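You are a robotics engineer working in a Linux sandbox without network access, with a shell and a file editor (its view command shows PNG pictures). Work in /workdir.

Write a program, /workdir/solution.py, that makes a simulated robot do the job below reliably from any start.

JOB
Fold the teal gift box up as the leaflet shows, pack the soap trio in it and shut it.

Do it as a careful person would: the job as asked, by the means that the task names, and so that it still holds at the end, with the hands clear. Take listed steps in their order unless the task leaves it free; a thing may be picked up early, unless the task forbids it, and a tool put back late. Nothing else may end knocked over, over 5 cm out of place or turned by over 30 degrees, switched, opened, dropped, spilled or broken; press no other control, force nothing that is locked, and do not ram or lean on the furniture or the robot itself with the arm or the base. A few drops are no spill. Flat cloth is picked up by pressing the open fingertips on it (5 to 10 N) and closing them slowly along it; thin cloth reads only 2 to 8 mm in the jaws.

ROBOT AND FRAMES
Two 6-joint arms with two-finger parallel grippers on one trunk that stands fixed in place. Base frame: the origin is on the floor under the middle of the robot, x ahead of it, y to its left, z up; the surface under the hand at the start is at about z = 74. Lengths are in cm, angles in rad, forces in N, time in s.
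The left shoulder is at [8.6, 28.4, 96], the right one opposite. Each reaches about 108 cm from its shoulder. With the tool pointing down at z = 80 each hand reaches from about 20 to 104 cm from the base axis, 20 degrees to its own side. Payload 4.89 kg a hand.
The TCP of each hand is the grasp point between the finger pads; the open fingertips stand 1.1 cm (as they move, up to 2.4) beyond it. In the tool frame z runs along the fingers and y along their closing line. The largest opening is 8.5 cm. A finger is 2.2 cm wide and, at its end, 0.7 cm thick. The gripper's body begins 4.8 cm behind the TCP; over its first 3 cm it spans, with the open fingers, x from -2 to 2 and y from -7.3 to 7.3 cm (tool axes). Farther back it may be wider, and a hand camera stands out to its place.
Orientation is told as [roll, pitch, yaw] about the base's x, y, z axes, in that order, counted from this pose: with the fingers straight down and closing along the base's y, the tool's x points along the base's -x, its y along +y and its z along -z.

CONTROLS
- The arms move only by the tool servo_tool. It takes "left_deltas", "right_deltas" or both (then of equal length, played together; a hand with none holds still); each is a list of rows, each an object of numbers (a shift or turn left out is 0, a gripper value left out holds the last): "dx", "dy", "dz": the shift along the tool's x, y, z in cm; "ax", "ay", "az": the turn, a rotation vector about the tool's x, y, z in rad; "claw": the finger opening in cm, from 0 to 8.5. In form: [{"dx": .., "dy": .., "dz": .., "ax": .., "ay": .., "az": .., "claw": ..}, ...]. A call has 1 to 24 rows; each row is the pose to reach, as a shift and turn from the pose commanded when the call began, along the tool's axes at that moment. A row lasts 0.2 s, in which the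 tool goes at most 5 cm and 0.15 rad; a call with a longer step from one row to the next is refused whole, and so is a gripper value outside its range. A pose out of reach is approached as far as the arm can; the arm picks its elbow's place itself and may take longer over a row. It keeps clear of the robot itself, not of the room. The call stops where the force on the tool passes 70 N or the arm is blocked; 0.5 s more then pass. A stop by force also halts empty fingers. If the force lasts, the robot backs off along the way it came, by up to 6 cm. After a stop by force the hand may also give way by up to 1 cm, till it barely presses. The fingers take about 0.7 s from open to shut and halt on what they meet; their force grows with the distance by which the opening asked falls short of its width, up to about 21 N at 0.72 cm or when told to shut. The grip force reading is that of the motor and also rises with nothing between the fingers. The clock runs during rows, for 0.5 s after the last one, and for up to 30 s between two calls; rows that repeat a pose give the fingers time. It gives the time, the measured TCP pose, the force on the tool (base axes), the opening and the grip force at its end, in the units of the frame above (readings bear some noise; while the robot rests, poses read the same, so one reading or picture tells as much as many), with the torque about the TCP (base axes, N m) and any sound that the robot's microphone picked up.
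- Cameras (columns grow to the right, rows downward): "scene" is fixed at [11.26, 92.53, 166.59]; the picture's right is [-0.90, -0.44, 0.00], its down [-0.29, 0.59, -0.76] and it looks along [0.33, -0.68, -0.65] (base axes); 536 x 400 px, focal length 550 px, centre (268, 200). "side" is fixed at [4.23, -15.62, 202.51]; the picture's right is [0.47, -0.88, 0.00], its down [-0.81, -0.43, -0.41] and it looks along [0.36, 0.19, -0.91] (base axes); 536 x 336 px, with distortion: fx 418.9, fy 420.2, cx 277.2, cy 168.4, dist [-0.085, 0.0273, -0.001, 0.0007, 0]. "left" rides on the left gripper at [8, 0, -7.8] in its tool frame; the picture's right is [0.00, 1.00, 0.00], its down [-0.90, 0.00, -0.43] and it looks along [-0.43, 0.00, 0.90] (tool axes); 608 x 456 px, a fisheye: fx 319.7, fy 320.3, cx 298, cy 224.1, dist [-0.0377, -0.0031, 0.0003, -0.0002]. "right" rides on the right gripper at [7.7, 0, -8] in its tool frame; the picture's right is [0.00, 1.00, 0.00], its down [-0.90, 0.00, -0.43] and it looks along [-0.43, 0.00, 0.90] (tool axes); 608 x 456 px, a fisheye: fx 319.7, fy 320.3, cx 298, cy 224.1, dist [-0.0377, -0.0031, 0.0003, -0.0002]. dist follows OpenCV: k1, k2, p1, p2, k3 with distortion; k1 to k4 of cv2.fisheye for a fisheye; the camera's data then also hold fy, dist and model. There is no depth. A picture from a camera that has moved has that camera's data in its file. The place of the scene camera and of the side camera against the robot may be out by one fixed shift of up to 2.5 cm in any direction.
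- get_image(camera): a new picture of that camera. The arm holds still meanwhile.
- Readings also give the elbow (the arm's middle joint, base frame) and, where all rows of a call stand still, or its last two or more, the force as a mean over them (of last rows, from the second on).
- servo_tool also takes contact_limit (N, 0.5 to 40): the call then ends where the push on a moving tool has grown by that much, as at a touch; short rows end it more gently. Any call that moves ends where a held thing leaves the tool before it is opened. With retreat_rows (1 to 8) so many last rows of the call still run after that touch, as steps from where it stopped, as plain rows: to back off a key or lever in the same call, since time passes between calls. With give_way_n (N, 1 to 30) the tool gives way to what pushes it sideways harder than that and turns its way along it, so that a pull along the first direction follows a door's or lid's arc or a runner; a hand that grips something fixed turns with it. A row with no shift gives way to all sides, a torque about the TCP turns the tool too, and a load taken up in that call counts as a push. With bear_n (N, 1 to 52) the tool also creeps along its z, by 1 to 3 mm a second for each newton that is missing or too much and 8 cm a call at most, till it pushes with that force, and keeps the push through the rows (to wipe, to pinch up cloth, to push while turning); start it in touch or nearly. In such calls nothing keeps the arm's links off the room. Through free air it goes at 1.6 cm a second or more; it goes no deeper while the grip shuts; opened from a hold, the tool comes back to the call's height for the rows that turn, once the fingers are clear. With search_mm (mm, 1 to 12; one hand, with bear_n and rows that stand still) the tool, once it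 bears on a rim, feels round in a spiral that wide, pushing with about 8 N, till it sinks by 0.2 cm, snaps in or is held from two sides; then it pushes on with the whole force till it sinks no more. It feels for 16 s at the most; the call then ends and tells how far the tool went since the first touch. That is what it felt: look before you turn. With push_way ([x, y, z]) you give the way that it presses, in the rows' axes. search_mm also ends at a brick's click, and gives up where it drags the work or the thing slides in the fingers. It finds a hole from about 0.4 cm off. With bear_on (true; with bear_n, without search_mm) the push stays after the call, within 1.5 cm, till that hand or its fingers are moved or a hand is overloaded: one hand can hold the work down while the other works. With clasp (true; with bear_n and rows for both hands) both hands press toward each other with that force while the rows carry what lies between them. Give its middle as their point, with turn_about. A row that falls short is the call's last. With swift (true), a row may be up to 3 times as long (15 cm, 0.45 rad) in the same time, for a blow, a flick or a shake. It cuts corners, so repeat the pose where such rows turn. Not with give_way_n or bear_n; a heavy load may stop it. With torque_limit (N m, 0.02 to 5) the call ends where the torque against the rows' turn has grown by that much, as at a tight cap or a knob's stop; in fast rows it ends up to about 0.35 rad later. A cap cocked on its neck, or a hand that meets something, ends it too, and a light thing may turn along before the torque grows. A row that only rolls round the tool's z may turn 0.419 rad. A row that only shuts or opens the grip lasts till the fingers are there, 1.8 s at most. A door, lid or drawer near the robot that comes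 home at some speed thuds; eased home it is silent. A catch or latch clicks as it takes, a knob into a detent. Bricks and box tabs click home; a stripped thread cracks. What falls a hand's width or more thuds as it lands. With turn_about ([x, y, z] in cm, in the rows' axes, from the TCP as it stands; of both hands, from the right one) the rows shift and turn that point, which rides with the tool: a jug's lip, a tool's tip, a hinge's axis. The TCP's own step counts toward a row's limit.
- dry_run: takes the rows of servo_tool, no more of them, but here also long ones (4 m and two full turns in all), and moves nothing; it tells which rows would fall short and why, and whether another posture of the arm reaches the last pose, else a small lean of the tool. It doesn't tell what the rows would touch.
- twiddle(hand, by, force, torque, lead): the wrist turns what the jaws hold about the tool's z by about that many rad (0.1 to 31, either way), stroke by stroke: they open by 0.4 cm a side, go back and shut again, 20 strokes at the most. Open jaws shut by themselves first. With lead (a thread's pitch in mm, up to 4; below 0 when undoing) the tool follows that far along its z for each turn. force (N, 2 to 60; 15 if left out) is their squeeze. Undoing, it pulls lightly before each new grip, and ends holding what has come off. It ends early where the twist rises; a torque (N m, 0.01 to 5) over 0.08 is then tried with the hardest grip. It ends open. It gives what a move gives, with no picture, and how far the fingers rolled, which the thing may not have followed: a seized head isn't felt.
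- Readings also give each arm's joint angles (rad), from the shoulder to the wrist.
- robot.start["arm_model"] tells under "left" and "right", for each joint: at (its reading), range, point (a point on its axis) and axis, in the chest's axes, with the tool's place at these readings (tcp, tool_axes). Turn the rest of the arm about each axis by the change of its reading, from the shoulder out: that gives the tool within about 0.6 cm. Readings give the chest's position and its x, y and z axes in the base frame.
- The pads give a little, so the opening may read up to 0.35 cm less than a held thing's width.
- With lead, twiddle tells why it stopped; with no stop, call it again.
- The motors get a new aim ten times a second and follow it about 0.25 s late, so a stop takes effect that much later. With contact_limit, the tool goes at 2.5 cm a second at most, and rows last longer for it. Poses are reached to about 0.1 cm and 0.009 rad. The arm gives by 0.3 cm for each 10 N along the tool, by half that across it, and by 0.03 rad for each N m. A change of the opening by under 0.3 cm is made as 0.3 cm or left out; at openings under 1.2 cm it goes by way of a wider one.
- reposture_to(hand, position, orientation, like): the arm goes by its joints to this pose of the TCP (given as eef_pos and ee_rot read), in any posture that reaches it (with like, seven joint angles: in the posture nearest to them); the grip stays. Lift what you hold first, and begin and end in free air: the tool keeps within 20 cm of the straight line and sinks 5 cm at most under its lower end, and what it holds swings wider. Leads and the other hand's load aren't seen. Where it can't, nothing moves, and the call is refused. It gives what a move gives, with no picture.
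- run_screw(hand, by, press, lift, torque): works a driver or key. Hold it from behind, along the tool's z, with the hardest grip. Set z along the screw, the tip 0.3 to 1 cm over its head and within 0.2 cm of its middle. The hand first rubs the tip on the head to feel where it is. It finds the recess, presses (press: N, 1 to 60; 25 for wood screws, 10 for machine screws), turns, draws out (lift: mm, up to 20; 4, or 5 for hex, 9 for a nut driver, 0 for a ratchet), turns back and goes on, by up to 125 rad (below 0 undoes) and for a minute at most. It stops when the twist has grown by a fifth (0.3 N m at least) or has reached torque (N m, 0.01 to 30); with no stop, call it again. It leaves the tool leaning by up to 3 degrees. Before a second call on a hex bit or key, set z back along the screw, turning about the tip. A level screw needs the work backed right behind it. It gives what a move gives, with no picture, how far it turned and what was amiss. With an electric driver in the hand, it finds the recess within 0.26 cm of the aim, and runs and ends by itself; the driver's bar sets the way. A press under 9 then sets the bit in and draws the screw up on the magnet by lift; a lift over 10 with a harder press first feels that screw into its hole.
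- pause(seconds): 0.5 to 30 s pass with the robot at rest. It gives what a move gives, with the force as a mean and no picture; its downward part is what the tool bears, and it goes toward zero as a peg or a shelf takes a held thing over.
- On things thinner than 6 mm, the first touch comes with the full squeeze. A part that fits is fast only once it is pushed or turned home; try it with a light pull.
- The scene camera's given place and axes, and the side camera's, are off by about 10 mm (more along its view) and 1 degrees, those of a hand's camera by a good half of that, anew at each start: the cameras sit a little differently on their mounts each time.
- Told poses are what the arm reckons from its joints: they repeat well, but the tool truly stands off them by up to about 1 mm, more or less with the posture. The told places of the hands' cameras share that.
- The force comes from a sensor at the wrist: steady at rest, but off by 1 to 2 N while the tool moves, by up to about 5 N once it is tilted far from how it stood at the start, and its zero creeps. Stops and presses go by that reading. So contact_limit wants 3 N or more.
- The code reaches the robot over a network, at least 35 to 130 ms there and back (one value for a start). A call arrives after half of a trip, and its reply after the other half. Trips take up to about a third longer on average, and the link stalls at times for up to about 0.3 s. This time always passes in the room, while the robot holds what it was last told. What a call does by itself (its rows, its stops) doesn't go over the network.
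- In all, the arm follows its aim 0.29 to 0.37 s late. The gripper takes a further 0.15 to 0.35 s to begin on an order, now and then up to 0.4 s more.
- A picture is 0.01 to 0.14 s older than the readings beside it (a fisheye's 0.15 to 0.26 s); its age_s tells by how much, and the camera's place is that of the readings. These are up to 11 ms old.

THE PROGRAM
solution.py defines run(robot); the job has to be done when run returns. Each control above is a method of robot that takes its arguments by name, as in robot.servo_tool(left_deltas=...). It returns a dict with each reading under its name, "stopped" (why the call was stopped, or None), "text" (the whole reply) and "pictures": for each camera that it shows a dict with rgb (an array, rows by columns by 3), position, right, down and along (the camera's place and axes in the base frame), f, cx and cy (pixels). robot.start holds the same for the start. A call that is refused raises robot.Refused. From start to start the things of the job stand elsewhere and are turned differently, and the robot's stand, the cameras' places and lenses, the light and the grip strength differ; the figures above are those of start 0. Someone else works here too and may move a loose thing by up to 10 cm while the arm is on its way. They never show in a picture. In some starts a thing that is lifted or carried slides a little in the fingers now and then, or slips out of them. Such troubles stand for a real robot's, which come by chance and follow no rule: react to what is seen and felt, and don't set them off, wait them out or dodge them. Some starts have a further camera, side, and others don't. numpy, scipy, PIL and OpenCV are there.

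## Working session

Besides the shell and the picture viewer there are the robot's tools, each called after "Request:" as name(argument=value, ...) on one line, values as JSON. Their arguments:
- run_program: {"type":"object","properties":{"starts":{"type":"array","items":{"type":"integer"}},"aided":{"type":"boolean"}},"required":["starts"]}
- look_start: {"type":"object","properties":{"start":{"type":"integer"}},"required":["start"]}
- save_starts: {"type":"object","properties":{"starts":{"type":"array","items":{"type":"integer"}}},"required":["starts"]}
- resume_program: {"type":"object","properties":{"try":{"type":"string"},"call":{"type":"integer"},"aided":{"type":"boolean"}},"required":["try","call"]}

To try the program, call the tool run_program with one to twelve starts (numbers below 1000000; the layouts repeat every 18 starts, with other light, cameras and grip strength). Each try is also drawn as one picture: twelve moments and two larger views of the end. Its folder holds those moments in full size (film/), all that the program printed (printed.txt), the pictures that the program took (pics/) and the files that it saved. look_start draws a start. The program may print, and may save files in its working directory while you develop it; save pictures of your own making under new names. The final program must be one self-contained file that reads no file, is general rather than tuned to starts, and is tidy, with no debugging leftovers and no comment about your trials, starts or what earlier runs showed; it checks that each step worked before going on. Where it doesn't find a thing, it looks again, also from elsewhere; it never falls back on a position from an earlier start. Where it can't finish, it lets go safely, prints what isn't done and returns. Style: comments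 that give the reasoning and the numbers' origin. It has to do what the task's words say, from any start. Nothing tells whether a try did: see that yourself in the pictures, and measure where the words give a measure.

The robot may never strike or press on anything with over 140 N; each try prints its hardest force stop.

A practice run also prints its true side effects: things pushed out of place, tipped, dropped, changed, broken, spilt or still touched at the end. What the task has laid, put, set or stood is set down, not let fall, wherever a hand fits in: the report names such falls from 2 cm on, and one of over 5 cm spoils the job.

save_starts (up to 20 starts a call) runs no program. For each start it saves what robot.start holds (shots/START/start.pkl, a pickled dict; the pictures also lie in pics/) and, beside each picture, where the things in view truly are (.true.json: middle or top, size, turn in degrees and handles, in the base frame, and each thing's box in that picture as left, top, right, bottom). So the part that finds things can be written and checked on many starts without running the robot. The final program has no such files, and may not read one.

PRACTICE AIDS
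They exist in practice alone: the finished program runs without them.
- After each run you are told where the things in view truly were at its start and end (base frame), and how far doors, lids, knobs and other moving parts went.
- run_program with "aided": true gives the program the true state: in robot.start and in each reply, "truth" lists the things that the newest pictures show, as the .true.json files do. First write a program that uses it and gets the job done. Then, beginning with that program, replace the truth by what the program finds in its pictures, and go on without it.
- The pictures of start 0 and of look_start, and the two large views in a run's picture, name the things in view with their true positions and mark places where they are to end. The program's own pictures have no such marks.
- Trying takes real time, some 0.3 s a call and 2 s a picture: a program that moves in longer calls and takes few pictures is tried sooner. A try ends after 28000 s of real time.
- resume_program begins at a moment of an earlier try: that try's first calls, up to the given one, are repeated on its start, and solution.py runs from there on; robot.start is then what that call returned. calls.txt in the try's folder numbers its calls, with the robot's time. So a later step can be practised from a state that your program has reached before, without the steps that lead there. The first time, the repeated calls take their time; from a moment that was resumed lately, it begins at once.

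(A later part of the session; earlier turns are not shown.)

View /workdir/runs/068_start9/film.png

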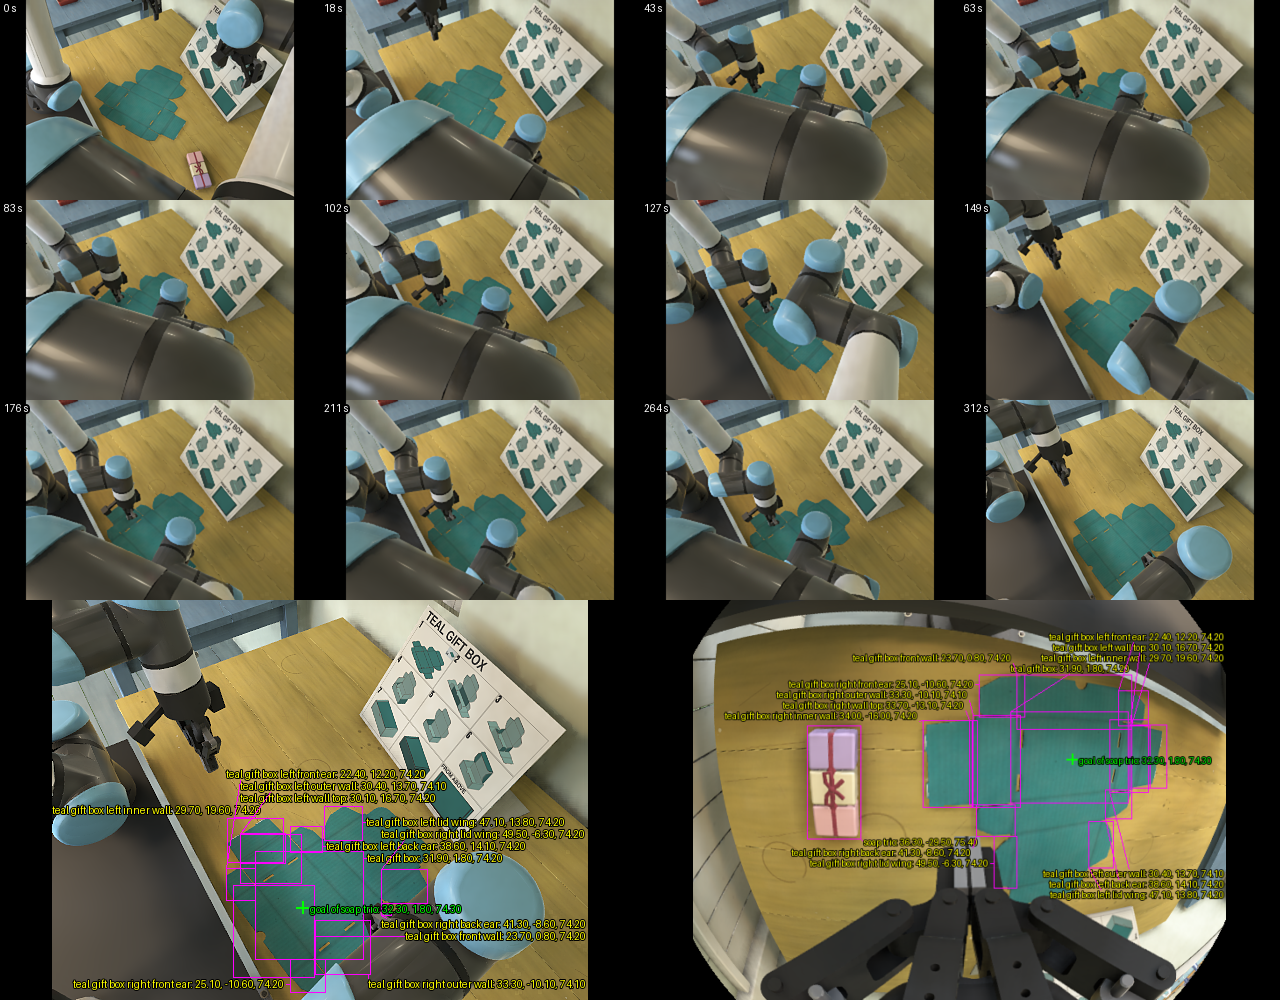

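```bash
cd /workdir; ls; wc -l src/*.py; cat src/a_head.py src/b_model.py
```

```text
__pycache__
cam.py
e1.py
ed.py
geo.py
kin.py
lg.sh
lib.py
ll.sh
mk.py
mk.sh
mont.py
pics
pk.sh
runs
shots
sm.py
solution.py
src
src_v1
src_v2
start0
t.py
t2.py
t3.py
t4.py
t5.py
t6.py
t7.py
t8.py
t9.py
tt.sh
v
vt.py
   49 src/a_head.py
  111 src/b_model.py
  273 src/c_see.py
  190 src/d_arms.py
   87 src/dev.py
  403 src/e_moves.py
  429 src/f_job.py
   11 src/g_run.py
 1553 total
"""Fold the teal mailer box as its leaflet shows, pack the soap trio and shut the lid.

The box is followed with the two hand cameras: a hinged model of the blank is fitted to the teal
edges in their pictures, which gives its place and the angle of every crease. Each step of the
leaflet starts from such a look, is judged by the next one and is repeated if it fell short.

Card springs back to a little over half of the angle it was bent to, so every crease is bent far
beyond square and held there for some seconds, while the other hand pins the box to the table.

Lengths are in cm, angles in degrees, forces in N. The box frame has its origin on the table under
the middle of the box's floor, u to the right, v toward the lid and z up.
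"""
import collections
import contextlib
import math
import re

import cv2
import numpy as np
from scipy.optimize import least_squares, minimize
from scipy.spatial.transform import Rotation

HANDS = ('left', 'right')
SIDE = {'left': -1, 'right': 1}
OTHER = {'left': 'right', 'right': 'left'}
U, V, Z = np.eye(3)
TABLE = 74.0    # height of the table top, as the task gives it


class Setback(Exception):
    """A step went wrong in a way that a fresh look and another attempt may mend."""


def vec(*values):
    return np.array(values, float)


def cos_sin(angle):
    return math.cos(math.radians(angle)), math.sin(math.radians(angle))


def turn(axis, angle):
    return cv2.Rodrigues(np.asarray(axis, float) * math.radians(angle))[0]


def wrap(angle, period=360):
    return (angle + period / 2) % period - period / 2


# ---------------------------------------------------------------------------------------------
# The things. All sizes are measured from rectified pictures of the flat blank and of the soap.

CARD = 0.28                 # thickness; the creases turn about the card's mid-plane
WALL = 5.3                  # height of a wall, from crease to edge
FRONT_V, BACK_V, LID_V, TUCK_V, END_V = -5.63, 5.65, 10.95, 21.92, 26.55
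EAR_U, OUTER_U, TOP_U, INNER_U, END_U, WING_U = 8.99, 9.32, 14.62, 15.31, 20.42, 8.19
SOAP = vec(12.6, 5.4, 2.8)


def both_sides(half):
    return half + [(-u, v) for u, v in reversed(half)]


def panel_table():
    """name: (parent, a point of the crease, its axis, the outline in the flat blank)."""
    notch = [(1.05 * cos_sin(a)[0], FRONT_V - WALL + 1.05 * cos_sin(a)[1]) for a in (70, 35, 0)]
    panels = {
        'floor': (None, None, None, both_sides([(OUTER_U, FRONT_V), (OUTER_U, BACK_V)])),
        'front': ('floor', (0, FRONT_V), -U,
                  both_sides(notch + [(EAR_U, FRONT_V - WALL), (EAR_U, FRONT_V)])),
        'back': ('floor', (0, BACK_V), U, both_sides([(EAR_U, BACK_V), (EAR_U, LID_V)])),
        'lid': ('back', (0, LID_V), U, both_sides([(WING_U, LID_V), (WING_U, TUCK_V)])),
        'tuck': ('lid', (0, TUCK_V), U,
                 both_sides([(7.73, TUCK_V), (7.73, 24.6), (7.2, 25.9), (5.85, END_V)])),
    }
    ear = [(EAR_U, 5.85), (13.6, 5.85), (14.17, 6.4), (14.17, 9.12), (11.6, 10.57), (EAR_U, 10.7)]
    wing = [(WING_U, 11.3), (9.35, 11.63), (10.7, 12.8), (12.6, 15.7), (12.6, 19.8), (WING_U, 21.3)]

    def strip(u0, u1, v0, v1):
        return [(u0, -v0), (u1, -v1), (u1, v1), (u0, v0)]

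    for hand, s in SIDE.items():
        for name, parent, outline in (
                ('front ear', 'front', [(u, -v) for u, v in ear]),
                ('back ear', 'back', ear),
                ('wing', 'lid', wing),
                ('outer', 'floor', strip(OUTER_U, TOP_U, 5.77, 5.77)),
                ('top', f'{hand} outer', strip(TOP_U, INNER_U, 5.35, 5.35)),
                ('inner', f'{hand} top', strip(INNER_U, END_U, 5.35, 5.1))):
            outline = [(s * u, v) for u, v in outline]
            panels[f'{hand} {name}'] = (parent, (outline[0][0], 0), -s * V, outline)
    return panels


PANELS = panel_table()
NAMES = list(PANELS)


class Blank:
    """Sample points of the flat blank, in its mid-plane, each with the number of its panel."""
    PER_CM, CORNER = 20, vec(-22, -12)      # scale and corner of the map of panel numbers

    def __init__(self):
        self.map = np.full((40 * self.PER_CM, 44 * self.PER_CM), 255, np.uint8)
        rim, outward, owner = [], [], []
        for k, name in enumerate(NAMES):
            outline = np.array(PANELS[name][3], float)
            cv2.fillPoly(self.map, [np.int32(np.round((outline - self.CORNER) * self.PER_CM))], k)
            sense = np.sign(cv2.contourArea(np.float32(outline), oriented=True))
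            for a, b in zip(outline, np.roll(outline, -1, 0)):
                length = np.linalg.norm(b - a)
                count = round(length / 0.7)
                rim += [a + (b - a) * (i + 0.5) / count for i in range(count)]
                outward += [sense * vec(b[1] - a[1], a[0] - b[0], 0) / length] * count
                owner += [k] * count
        self.rim = np.column_stack([rim, np.full(len(rim), CARD / 2)])
        self.outward, self.rim_panel = np.array(outward), np.array(owner)
        # A rim point with no card beside it lies on a cut edge, which is brown; the rest on creases.
        self.cut = self.panel_at(self.rim + 0.12 * self.outward) == 255
        grid = np.mgrid[-20:21:2, -10:27:2, :1].reshape(3, -1).T + CARD / 2 * Z
        self.inside = grid[self.panel_at(grid) < 255]
        self.inside_panel = self.panel_at(self.inside)

    def panel_at(self, points):
        cell = np.round((points[..., :2] - self.CORNER) * self.PER_CM).clip(0, 9999).astype(int)
        height, width = self.map.shape
        return self.map[cell[..., 1].clip(0, height - 1), cell[..., 0].clip(0, width - 1)]


BLANK = Blank()


def fold(state):
    """Rotations and shifts that take each panel from the flat blank to the base frame.

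    A state holds the box's x, y and yaw (the direction of u) and each crease's angle."""
    R, t = [turn(Z, state['yaw'])], [vec(state['x'], state['y'], TABLE)]
    for name in NAMES[1:]:
        parent, point, axis, _ = PANELS[name]
        k, point, bend = NAMES.index(parent), vec(*point, CARD / 2), turn(axis, state[name])
        R.append(R[k] @ bend)
        t.append(t[k] + R[k] @ (point - bend @ point))
    return np.array(R), np.array(t)


def placed(folded, panels, points):
    R, t = folded
    return np.einsum('nij,nj->ni', R[panels], points) + t[panels]


def first_hit(folded, eye, points):
    """Where the line of sight to each point first meets card: 1 is at the point, inf nowhere."""
    R, t = folded
    origin = np.einsum('kji,kj->ki', R, eye - t)[:, None]
    ray = (points - eye) @ R
    along = (CARD / 2 - origin[..., 2]) / (ray[..., 2] + 1e-9)
    on_card = BLANK.panel_at(origin + along[..., None] * ray) == np.arange(len(R))[:, None]
    return np.where(on_card & (along > 0), along, np.inf).min(0)
```

```bash
cd /workdir; cat src/c_see.py src/d_arms.py
```

```text
# ---------------------------------------------------------------------------------------------
# Seeing

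TEAL = 0.16     # half of the card's share of green, see View


def sample(image, pixels):
    pixels = np.float32(pixels)
    flat = pixels.reshape(-1, 2)
    rows = np.resize(flat, (len(flat) // 1000 + 1, 1000, 2))    # remap takes no very long rows
    values = cv2.remap(image, rows, None, cv2.INTER_LINEAR)
    return values.ravel()[:len(flat)].reshape(pixels.shape[:-1])


def colour_cast(picture):
    """How light and camera tint grey. The dark quarter at a picture's foot is the grey gripper."""
    row, column = round(picture['cy']), round(picture['cx'])
    foot = np.float32(picture['rgb'][row + 140:, column - 200:column + 200]).reshape(-1, 3)
    grey = foot[foot.sum(1) <= np.percentile(foot.sum(1), 25)].mean(0)
    return grey / grey[1]


class View:
    """A picture of a hand camera, sorted by colour. mount is that camera's error of place."""

    def __init__(self, picture, cast, mount):
        self.picture, self.mount = picture, mount
        self.told_axes = np.column_stack([picture[k] for k in ('right', 'down', 'along')])
        r, g, b = cv2.split(cv2.GaussianBlur(np.float32(picture['rgb'] / cast), (0, 0), 0.7))
        warm = (r - b > 0.25 * r + 8) & (g > b + 0.3 * (r - b)) & (r > 0.9 * g)
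        # Green beyond a mix of red and blue. The mix is chosen so that the wood comes out as zero,
        # like grey, black and brown; teal then lies far above zero and the soap's pink far below.
        mix = np.median((g - b)[warm] / (r - b)[warm]) if warm.mean() > 0.02 else 0.75
        self.green = g - mix * r - (1 - mix) * b
        self.share = self.green / (np.maximum(r, g) + 12)
        self.teal = self.share > TEAL
        self.wood = warm & (abs(self.share) < 0.1)
        self.vote = np.float32(self.teal) - self.wood
        # Nothing can be told beyond the fisheye's circle, nor behind the hand's own shut fingers,
        # which are whatever is neither card nor wood in a wedge at the foot of the picture.
        row, column = np.indices(g.shape)
        row, column = row - picture['cy'], abs(column - picture['cx'])
        wedge = (row > 25) & ((column < 85) | (row > 70 + 0.5 * column))
        fingers = cv2.morphologyEx(np.uint8(wedge & ~self.teal & ~self.wood), cv2.MORPH_OPEN,
                                   np.ones((9, 9)))
        self.clear = np.float32((cv2.dilate(fingers, np.ones((9, 9))) == 0)
                                & (np.hypot(row, column) < 315))

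    @property
    def eye(self):
        return self.picture['position'] + self.told_axes @ self.mount[:3]

    def project(self, points):
        p = self.picture
        seen = (points - self.eye) @ self.told_axes @ turn(self.mount[3:], 1)
        radius = np.hypot(seen[..., 0], seen[..., 1]) + 1e-9
        angle = np.arctan2(radius, seen[..., 2]).clip(0, 1.5)
        scale = angle * np.polyval([*reversed(p['dist']), 1], angle ** 2) / radius
        return seen[..., :2] * scale[..., None] * (p['f'], p['fy']) + (p['cx'], p['cy'])


class Edges:
    """The rim points of the model at which a view should show teal ending."""

    def __init__(self, view, state):
        folded, eye, panel = fold(state), view.eye, BLANK.rim_panel
        middle = placed(folded, panel, BLANK.rim)
        outward = np.einsum('nij,nj->ni', folded[0][panel], BLANK.outward)
        distance = np.linalg.norm(eye - middle, axis=1)
        sight = (eye - middle) / distance[:, None]
        facing = (sight * folded[0][panel, :, 2]).sum(1)
        side = np.where(facing < 0, -1, 1)[:, None]
        normal = side * folded[0][panel, :, 2]      # of the face that the camera sees
        # That face's teal ends against the background, or at a brown cut edge that is turned to
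        # the camera. Where more card lies behind such an edge, its teal ends at the edge's far side.
        near, far = middle + CARD / 2 * normal, middle - CARD / 2 * normal
        in_sight = first_hit(folded, eye, near - 0.2 * outward) > 1 - 0.1 / distance
        beyond = outward - (outward * sight).sum(1)[:, None] * sight
        beyond /= np.linalg.norm(beyond, axis=1)[:, None] + 1e-9
        behind = first_hit(folded, eye, middle + 0.45 * beyond)
        brown = BLANK.cut & ((sight * outward).sum(1) > 0.4)
        use = np.concatenate([in_sight & (np.isinf(behind) | brown) & (abs(facing) > 0.12),
                              in_sight & brown & np.isfinite(behind) & (behind > 1)])
        points = np.vstack([near, far])[use]
        away = np.vstack([beyond, -beyond])[use]
        pixels = view.project(points)
        tangent = view.project(points + 0.1 * np.tile(np.cross(normal, outward), (2, 1))[use]) - pixels
        across = tangent[:, ::-1] * (1, -1) / (np.linalg.norm(tangent, axis=1)[:, None] + 1e-9)
        across *= np.sign((across * (view.project(points + 0.1 * away) - pixels)).sum(1))[:, None]
        clear = sample(view.clear, pixels + 4 * across) * sample(view.clear, pixels - 4 * across) > 0.9
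        self.view, self.pixels, self.across = view, pixels[clear], across[clear]
        self.panel = np.tile(panel, 2)[use][clear]
        self.rim = np.vstack([BLANK.rim + side * CARD / 2 * Z, BLANK.rim - side * CARD / 2 * Z])[use][clear]

    def find(self, reach):
        """Looks for the end of teal within reach pixels of each point; gives where it was found."""
        steps = np.arange(-reach - 2, reach + 2.25, 0.5)
        line = self.pixels[:, None] + steps[:, None] * self.across[:, None]
        green, share = sample(self.view.green, line), sample(self.view.share, line)
        # A shadow's edge darkens the teal, but leaves its share of the colour as it is.
        inner, outer = share[:, :-8], np.minimum(share[:, 8:], share[:, 6:-2])
        slope = ((inner > TEAL) & (outer < 0.6 * inner)) * (green[:, 3:-5] - green[:, 5:-3]).clip(0)
        steps = steps[4:-4]
        best = np.argmax(slope / (1 + (steps / reach) ** 2), axis=1)
        near = (abs(steps - steps[best, None]) <= 1) * (green[:, 3:-5] - green[:, 5:-3]).clip(1e-3) ** 2
        self.offset = (near * steps).sum(1) / near.sum(1)
        self.found = slope.any(1)
        return self.found

    def misfit(self, folded):
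        shift = self.view.project(placed(folded, self.panel, self.rim)) - self.pixels
        return ((shift * self.across).sum(1) - self.offset)[self.found]


POSE = ('x', 'y', 'yaw')


def refine(views, state, free=(), reaches=(8, 4, 2, 2), mounts=()):
    """Fits the pose, the free creases and the given camera mounts to the edges in the views."""
    keys, state = POSE + tuple(free), dict(state)
    start = np.concatenate([[state[k] for k in keys], np.zeros(6 * len(mounts))])
    values = np.concatenate([start[:len(keys)], *mounts])
    # What each number may be off by; the task gives about 0.6 cm and 0.6 degrees for the mounts.
    spread = np.array([3, 3, 6] + [5] * len(free) + [0.6] * 6 * len(mounts))

    def adopt(values):
        state.update(zip(keys, values))
        for mount, part in zip(mounts, values[len(keys):].reshape(-1, 6)):
            mount[:] = part

    def misfit(values):
        adopt(values)
        folded = fold(state)
        return np.concatenate([e.misfit(folded) for e in edges] + [(values - start) / spread / 2])

    for reach in reaches:
        edges = [Edges(view, state) for view in views]
        for e in edges:
            e.find(reach)
        values = least_squares(misfit, values, loss='cauchy', f_scale=reach / 4, x_scale=spread,
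                               max_nfev=8).x
        adopt(values)
    return state


def agreement(views, state):
    """The share of the model's edges that the pictures bear out within two pixels."""
    found = np.concatenate([Edges(view, state).find(2) for view in views])
    return found.sum() / (len(found) + 5)


def search(views, state, span, swing):
    """The pose within span cm and swing degrees that lays the most of the model on teal."""
    shape = placed(fold({**state, 'x': 0, 'y': 0, 'yaw': 0}), BLANK.inside_panel, BLANK.inside)
    best = vec(*[state[k] for k in POSE])
    for span, swing, step in ((span, swing, 2.0), (2, 8, 0.5)):
        offsets = np.arange(-span, span + 0.1, step)
        places = np.array([(best[0] + dx, best[1] + dy, 0) for dx in offsets for dy in offsets])
        # Only places are tried that have no bare wood under the middle of the floor.
        middle = sum(sample(v.vote, v.project(places + TABLE * Z)) for v in views)
        places = places[middle >= min(0.5, middle.max())]
        trials = []
        for yaw in best[2] + np.arange(-swing, swing + 0.1, 4 * step):
            points = places[:, None] + shape @ turn(Z, yaw).T
            votes = sum(sample(v.vote, v.project(points)).sum(1) for v in views)
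            top = votes >= votes.max() - 0.5
            trials.append((votes.max(), *places[top, :2].mean(0), yaw))
        trials = np.array(trials)
        best = trials[trials[:, 0] >= trials[:, 0].max() - 0.5][0, 1:]
    return {**state, **dict(zip(POSE, best))}


def evidence(views, state):
    """Edges of the model that the pictures show, less most of those that they do not."""
    found = np.concatenate([Edges(view, state).find(2) for view in views])
    return found.sum() - 0.7 * (~found).sum()


# The angles at which a crease can come to rest: at most 0.6 of the 180 degrees it can be bent to.
RESTS = {'front': (0, 105), 'back': (0, 105), 'ear': (-40, 113), 'lid': (-48, 93), 'tuck': (-24, 113),
         'wing': (-12, 113)}


def sweep(views, state, creases, free):
    """Tries creases at all their angles, since a fit keeps to the edges that it starts near."""
    for _ in range(2):
        before = state
        for name in creases:
            angles = np.arange(*RESTS[name.split()[-1]], 4.0)
            trials = [state] + [{**state, name: angle} for angle in angles]
            state = max(trials, key=lambda trial: evidence(views, trial) + 3 * (trial is trials[0]))
        if state is before:
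            break
        state = refine(views, state, free, (4, 2, 2))
    return state


def estimate(views, state, expected, loose):
    """The box's state after a step, which may have reached the expected angles or done nothing."""
    free = [name for name in NAMES if name in loose]
    bent = [name for name in NAMES if name in expected and name.split()[-1] in RESTS]
    guesses = [{**state, **expected}, state][:1 + bool(expected)]
    fits = [refine(views, guess, free) for guess in guesses]
    if max(agreement(views, fit) for fit in fits) < 0.8:    # it may have been moved, by up to 10 cm
        fits += [refine(views, search(views, guess, 14, 40), free, (16, 8, 4, 2))
                 for guess in guesses]
    fits = sorted(fits, key=lambda fit: evidence(views, fit))[-2:]
    return max((sweep(views, fit, bent, free) for fit in fits), key=lambda fit: evidence(views, fit))


def soap_corners(x, y, yaw, z=TABLE):
    corners = np.array([(a, b, c) for a in (-0.5, 0.5) for b in (-0.5, 0.5) for c in (0, 1)])
    return (corners * SOAP) @ turn(Z, yaw).T + (x, y, z)


def find_soap(view, z=TABLE):
    """The soap trio, lying at height z, as (x, y, yaw, overlap with its outline), or None."""
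    # The ribbon joins the pink and the lilac bar to one patch; its hull is the trio's outline.
    # Their share of green is about -0.15, and they tint the wood beside them by up to -0.07.
    patches = []
    for level in (-0.11, -0.08):
        pink = cv2.morphologyEx(np.uint8(view.share < level), cv2.MORPH_CLOSE, np.ones((5, 5)))
        contours = cv2.findContours(pink, cv2.RETR_EXTERNAL, cv2.CHAIN_APPROX_NONE)[0]
        patches += sorted(contours, key=cv2.contourArea)[-3:]
    grid = np.mgrid[-60:61, -70:71, :1].reshape(3, -1).T + vec(*view.eye[:2], z + SOAP[2] / 2)
    grid_pixels = np.float32(view.project(grid))
    best = None
    for patch in patches:
        hull = np.float32(cv2.convexHull(patch))
        mask = cv2.fillConvexPoly(np.zeros(pink.shape, np.float32), np.int32(hull), 1)
        covered = grid[sample(mask, grid_pixels) > 0.5, :2]
        if not 30 < len(covered) < 250:     # square cm; the trio's top has 68
            continue
        axis = np.linalg.eigh(np.cov(covered.T))[1][:, 1]
        guess = vec(*covered.mean(0), math.degrees(math.atan2(axis[1], axis[0])))

        def mismatch(pose):
            corners = soap_corners(*pose, z)
            corners += 0.04 * (corners.mean(0) - corners)       # the bars' edges are rounded
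            points = np.linspace(corners[:4], corners[4:], 5).reshape(-1, 3)
            outline = cv2.convexHull(np.float32(view.project(points)))
            common = cv2.intersectConvexConvex(outline, hull)[0]
            return -common / (cv2.contourArea(outline) + cv2.contourArea(hull) - common)

        simplex = guess + np.vstack([np.zeros(3), np.diag([0.7, 0.7, 5])])
        fit = minimize(mismatch, guess, method='Nelder-Mead',
                       options={'initial_simplex': simplex, 'xatol': 0.02, 'fatol': 1e-3})
        if -fit.fun > (best[3] if best else 0.55):
            best = (*fit.x, -fit.fun)
    return best


def table_span(views, state, soap, y):
    """From where to where in x the table is bare across the lid's width about y.

    It begins at the table's front edge and ends at the leaflet's foot."""
    xs = np.arange(5, 130, 0.5)
    grid = np.stack(np.broadcast_arrays(xs, y + np.arange(-10, 11, 2.0)[:, None], TABLE), -1)
    bare = sum(sample(np.float32(v.wood), v.project(grid)) for v in views) > 0.5
    folded = fold(state)
    for view in views:      # what the box covers or hides counts as table
        hidden = np.isfinite(first_hit(folded, view.eye, grid.reshape(-1, 3) + 0.1 * Z))
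        bare |= hidden.reshape(bare.shape) & (view is views[0])
    if soap:
        bare |= np.hypot(grid[..., 0] - soap[0], grid[..., 1] - soap[1]) < 8
    # Gaps under 2.5 cm are grain, slots and shadows.
    bare = cv2.morphologyEx(np.uint8(bare), cv2.MORPH_CLOSE, np.ones((1, 5))) > 0
    middle = np.searchsorted(xs, state['x'] + 4)
    near = [xs[:middle][~row[:middle]].max(initial=xs[0]) for row in bare]
    far = [xs[middle:][~row[middle:]].min(initial=xs[-1]) for row in bare]
    return np.median(near), np.percentile(far, 20)


# ---------------------------------------------------------------------------------------------
# Moving. A way is (TCP position, tool axes, opening); the last two may be left out. Ways are
# written for the right hand, and the left hand plays their mirror image, so +u is the own side.

DOWN = np.column_stack([-V, -U, -Z])    # fingers down, closing along u, camera toward the front
ACROSS = turn(Z, 90) @ DOWN             # fingers down, closing along v, camera to the own side
HALF_FINGER = 1.1                       # half a finger's width
GIVE = vec(0.015, 0.015, 0.03)          # cm by which the arm yields per N, in tool axes


def lean(camera, angle, toward):
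    """The tool leaning by an angle. Directions count from the front (0) to the own side (90)."""
    c, s = cos_sin(toward)
    return turn(vec(c, s, 0), angle) @ turn(Z, camera) @ DOWN


def tip_length(opening):
    """How far the fingertips stand beyond the TCP: the links swing on a 5.7 cm radius."""
    return math.sqrt(5.7 ** 2 - (opening / 2 - 0.7) ** 2) - 3.297


def tips_at(point, R, opening=0):
    """The way that puts the middle between the fingertips at a point."""
    return vec(*point) - R[:, 2] * tip_length(opening), R, opening


def tip_corners(R, opening=0):
    """The fingertips' corners, from the TCP: the pad's edge, its back and the end of the bevel."""
    return np.array([(x, s * (opening / 2 + y), tip_length(opening) - z)
                     for x in (-HALF_FINGER, HALF_FINGER) for s in (-1, 1)
                     for y, z in ((0, 0), (0.4, 0.03), (1.2, 0.76))]) @ R.T


def foremost(R, direction, opening=0):
    """The spot of the fingertips that first meets a surface lying in that direction."""
    corners = tip_corners(R, opening)
    depth = corners @ direction
    return corners[depth > depth.max() - 0.02].mean(0)


HOME = (vec(22, -3, 23), lean(0, 12, 90), 0)    # clear of the upright lid, with the box in view
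FLAT_VIEW = (vec(17, -1, 14), lean(90, 50, 90), 0)


class Hand:
    def __init__(self, rig, name):
        self.rig, self.name = rig, name
        self.tare()

    def read(self, key):
        return self.rig.reply[f'{self.name}_{key}']

    def measured(self):
        tool = Rotation.from_euler('xyz', self.read('ee_rot')).as_matrix() @ np.diag([-1, 1, -1])
        return vec(*self.read('eef_pos')), tool

    def tare(self):
        """In free air: zeroes the force and takes the measured pose as the commanded one."""
        self.zero, self.commanded = vec(*self.read('contact_force')), self.measured()

    def resync(self):
        """After a call that chose its own end: the commanded pose lies ahead by the arm's give."""
        p, R = self.measured()
        self.commanded = p - R @ (GIVE * ((self.read('contact_force') - self.zero) @ R)), R

    @property
    def axes(self):
        return self.rig.axes * (SIDE[self.name], 1, 1)

    def to_base(self, p, R):
        return self.rig.origin + self.axes @ p, self.axes @ R * (1, SIDE[self.name], 1)

    def to_own(self, p, R):
        return (p - self.rig.origin) @ self.axes, self.axes.T @ R * (1, SIDE[self.name], 1)

    @property
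    def aim(self):
        return self.to_own(*self.commanded)

    @property
    def position(self):
        return self.to_own(*self.measured())[0]

    @property
    def force(self):
        return (self.read('contact_force') - self.zero) @ self.axes

    def rows(self, ways, step, swing):
        """Cuts ways into rows of at most step cm and swing rad, as (position, axes, opening)."""
        (p0, R0), rows = self.aim, []
        for way in ways:
            p, R, opening = (*way, None, None)[:3]
            p, R = vec(*p), R0 if R is None else R
            spin = Rotation.from_matrix(R @ R0.T).as_rotvec()
            count = math.ceil(max(np.linalg.norm(p - p0) / step, np.linalg.norm(spin) / swing, 0.1))
            rows += [(p0 + (p - p0) * f, cv2.Rodrigues(spin * f)[0] @ R0, opening)
                     for f in np.arange(1, count + 1) / count]
            p0, R0 = p, R
        return rows

    def go(self, *ways, **options):
        return self.rig.move({self: ways}, **options)

    def travel(self, *ways):
        """A quick move that ends in free air."""
        self.go(*ways, step=4)
        self.tare()

    def shift(self, offset, opening=None):
        p, R = self.aim
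        return p + offset, R, opening

    def open(self, opening):
        self.go(*[self.shift(0, opening)] * 4)      # 0.8 s of rows, for the fingers to get there

    def bear(self, ways, force):
        """Presses down through the ways and keeps the push while the other hand works."""
        reading = np.clip(force + self.zero[2], 1, 52)
        self.go(*ways, bear_n=float(reading), bear_on=True,
                push_way=(-Z @ self.aim[1] * (1, SIDE[self.name], 1)).tolist())


class Rig:
    """The two hands, and the frame in which their ways are given."""

    def __init__(self, robot):
        self.robot, self.reply, self.clicks = robot, robot.start, 0
        self.set_frame(0, 0, -90)
        self.hands = {name: Hand(self, name) for name in HANDS}

    def set_frame(self, x, y, yaw):
        self.origin, self.axes = vec(x, y, TABLE), turn(Z, yaw)

    def call(self, control, **arguments):
        reply = getattr(self.robot, control)(**arguments)
        self.reply = {**self.reply, **reply}
        self.clicks += ' '.join(re.findall(r'^heard.*', reply['text'], re.M)).count('click')
        return reply

    def wait(self, seconds):
        self.call('pause', seconds=seconds)

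    def move(self, ways, step=3.0, swing=0.14, **options):
        """Plays each hand's ways, together. Gives True if a touch (contact_limit) ended them."""
        rows = {hand: hand.rows(ways[hand], step, swing) for hand in ways}
        for _ in range(100):
            count = min(24, max(map(len, rows.values())))
            if count == 0:
                break
            deltas, goal = {}, {}
            for hand in rows:
                part = rows[hand][:count] or [hand.shift(0)]
                part += part[-1:] * (count - len(part))
                deltas[f'{hand.name}_deltas'] = [self.delta(hand, *row) for row in part]
                goal[hand] = hand.to_base(*part[-1][:2])
            stopped = self.call('servo_tool', **deltas, **options)['stopped']
            for hand in rows:
                if stopped or 'bear_n' in options:
                    hand.resync()
                else:
                    hand.commanded = goal[hand]
            if stopped and 'left the tool' in stopped:
                # Card that slides off a fingertip ends a call, too. The move goes on from there;
                # who carries something checks the opening afterwards.
                done = int(re.search(r'row (\d+)', stopped).group(1)) - 1
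                rows = {h: h.rows(r[done:], 1.01 * step, 1.01 * swing) for h, r in rows.items()}
            elif stopped and 'contact_limit' in options and 'changed' in stopped:
                return True
            elif stopped:
                raise Setback(stopped)
            else:
                rows = {hand: rest[count:] for hand, rest in rows.items()}
        for hand in ways:
            if np.linalg.norm(hand.measured()[0] - hand.commanded[0]) > 2.5:
                raise Setback(f'the {hand.name} arm fell short of its pose')
        return False

    @staticmethod
    def delta(hand, p, R, opening):
        (p, R), (p0, R0) = hand.to_base(p, R), hand.commanded
        values = [*(p - p0) @ R0, *Rotation.from_matrix(R0.T @ R).as_rotvec()]
        row = dict(zip(('dx', 'dy', 'dz', 'ax', 'ay', 'az'), map(float, values)))
        return row if opening is None else {**row, 'claw': float(opening)}

    def travel(self, ways):
        self.move(ways, step=4)
        for hand in ways:
            hand.tare()
```

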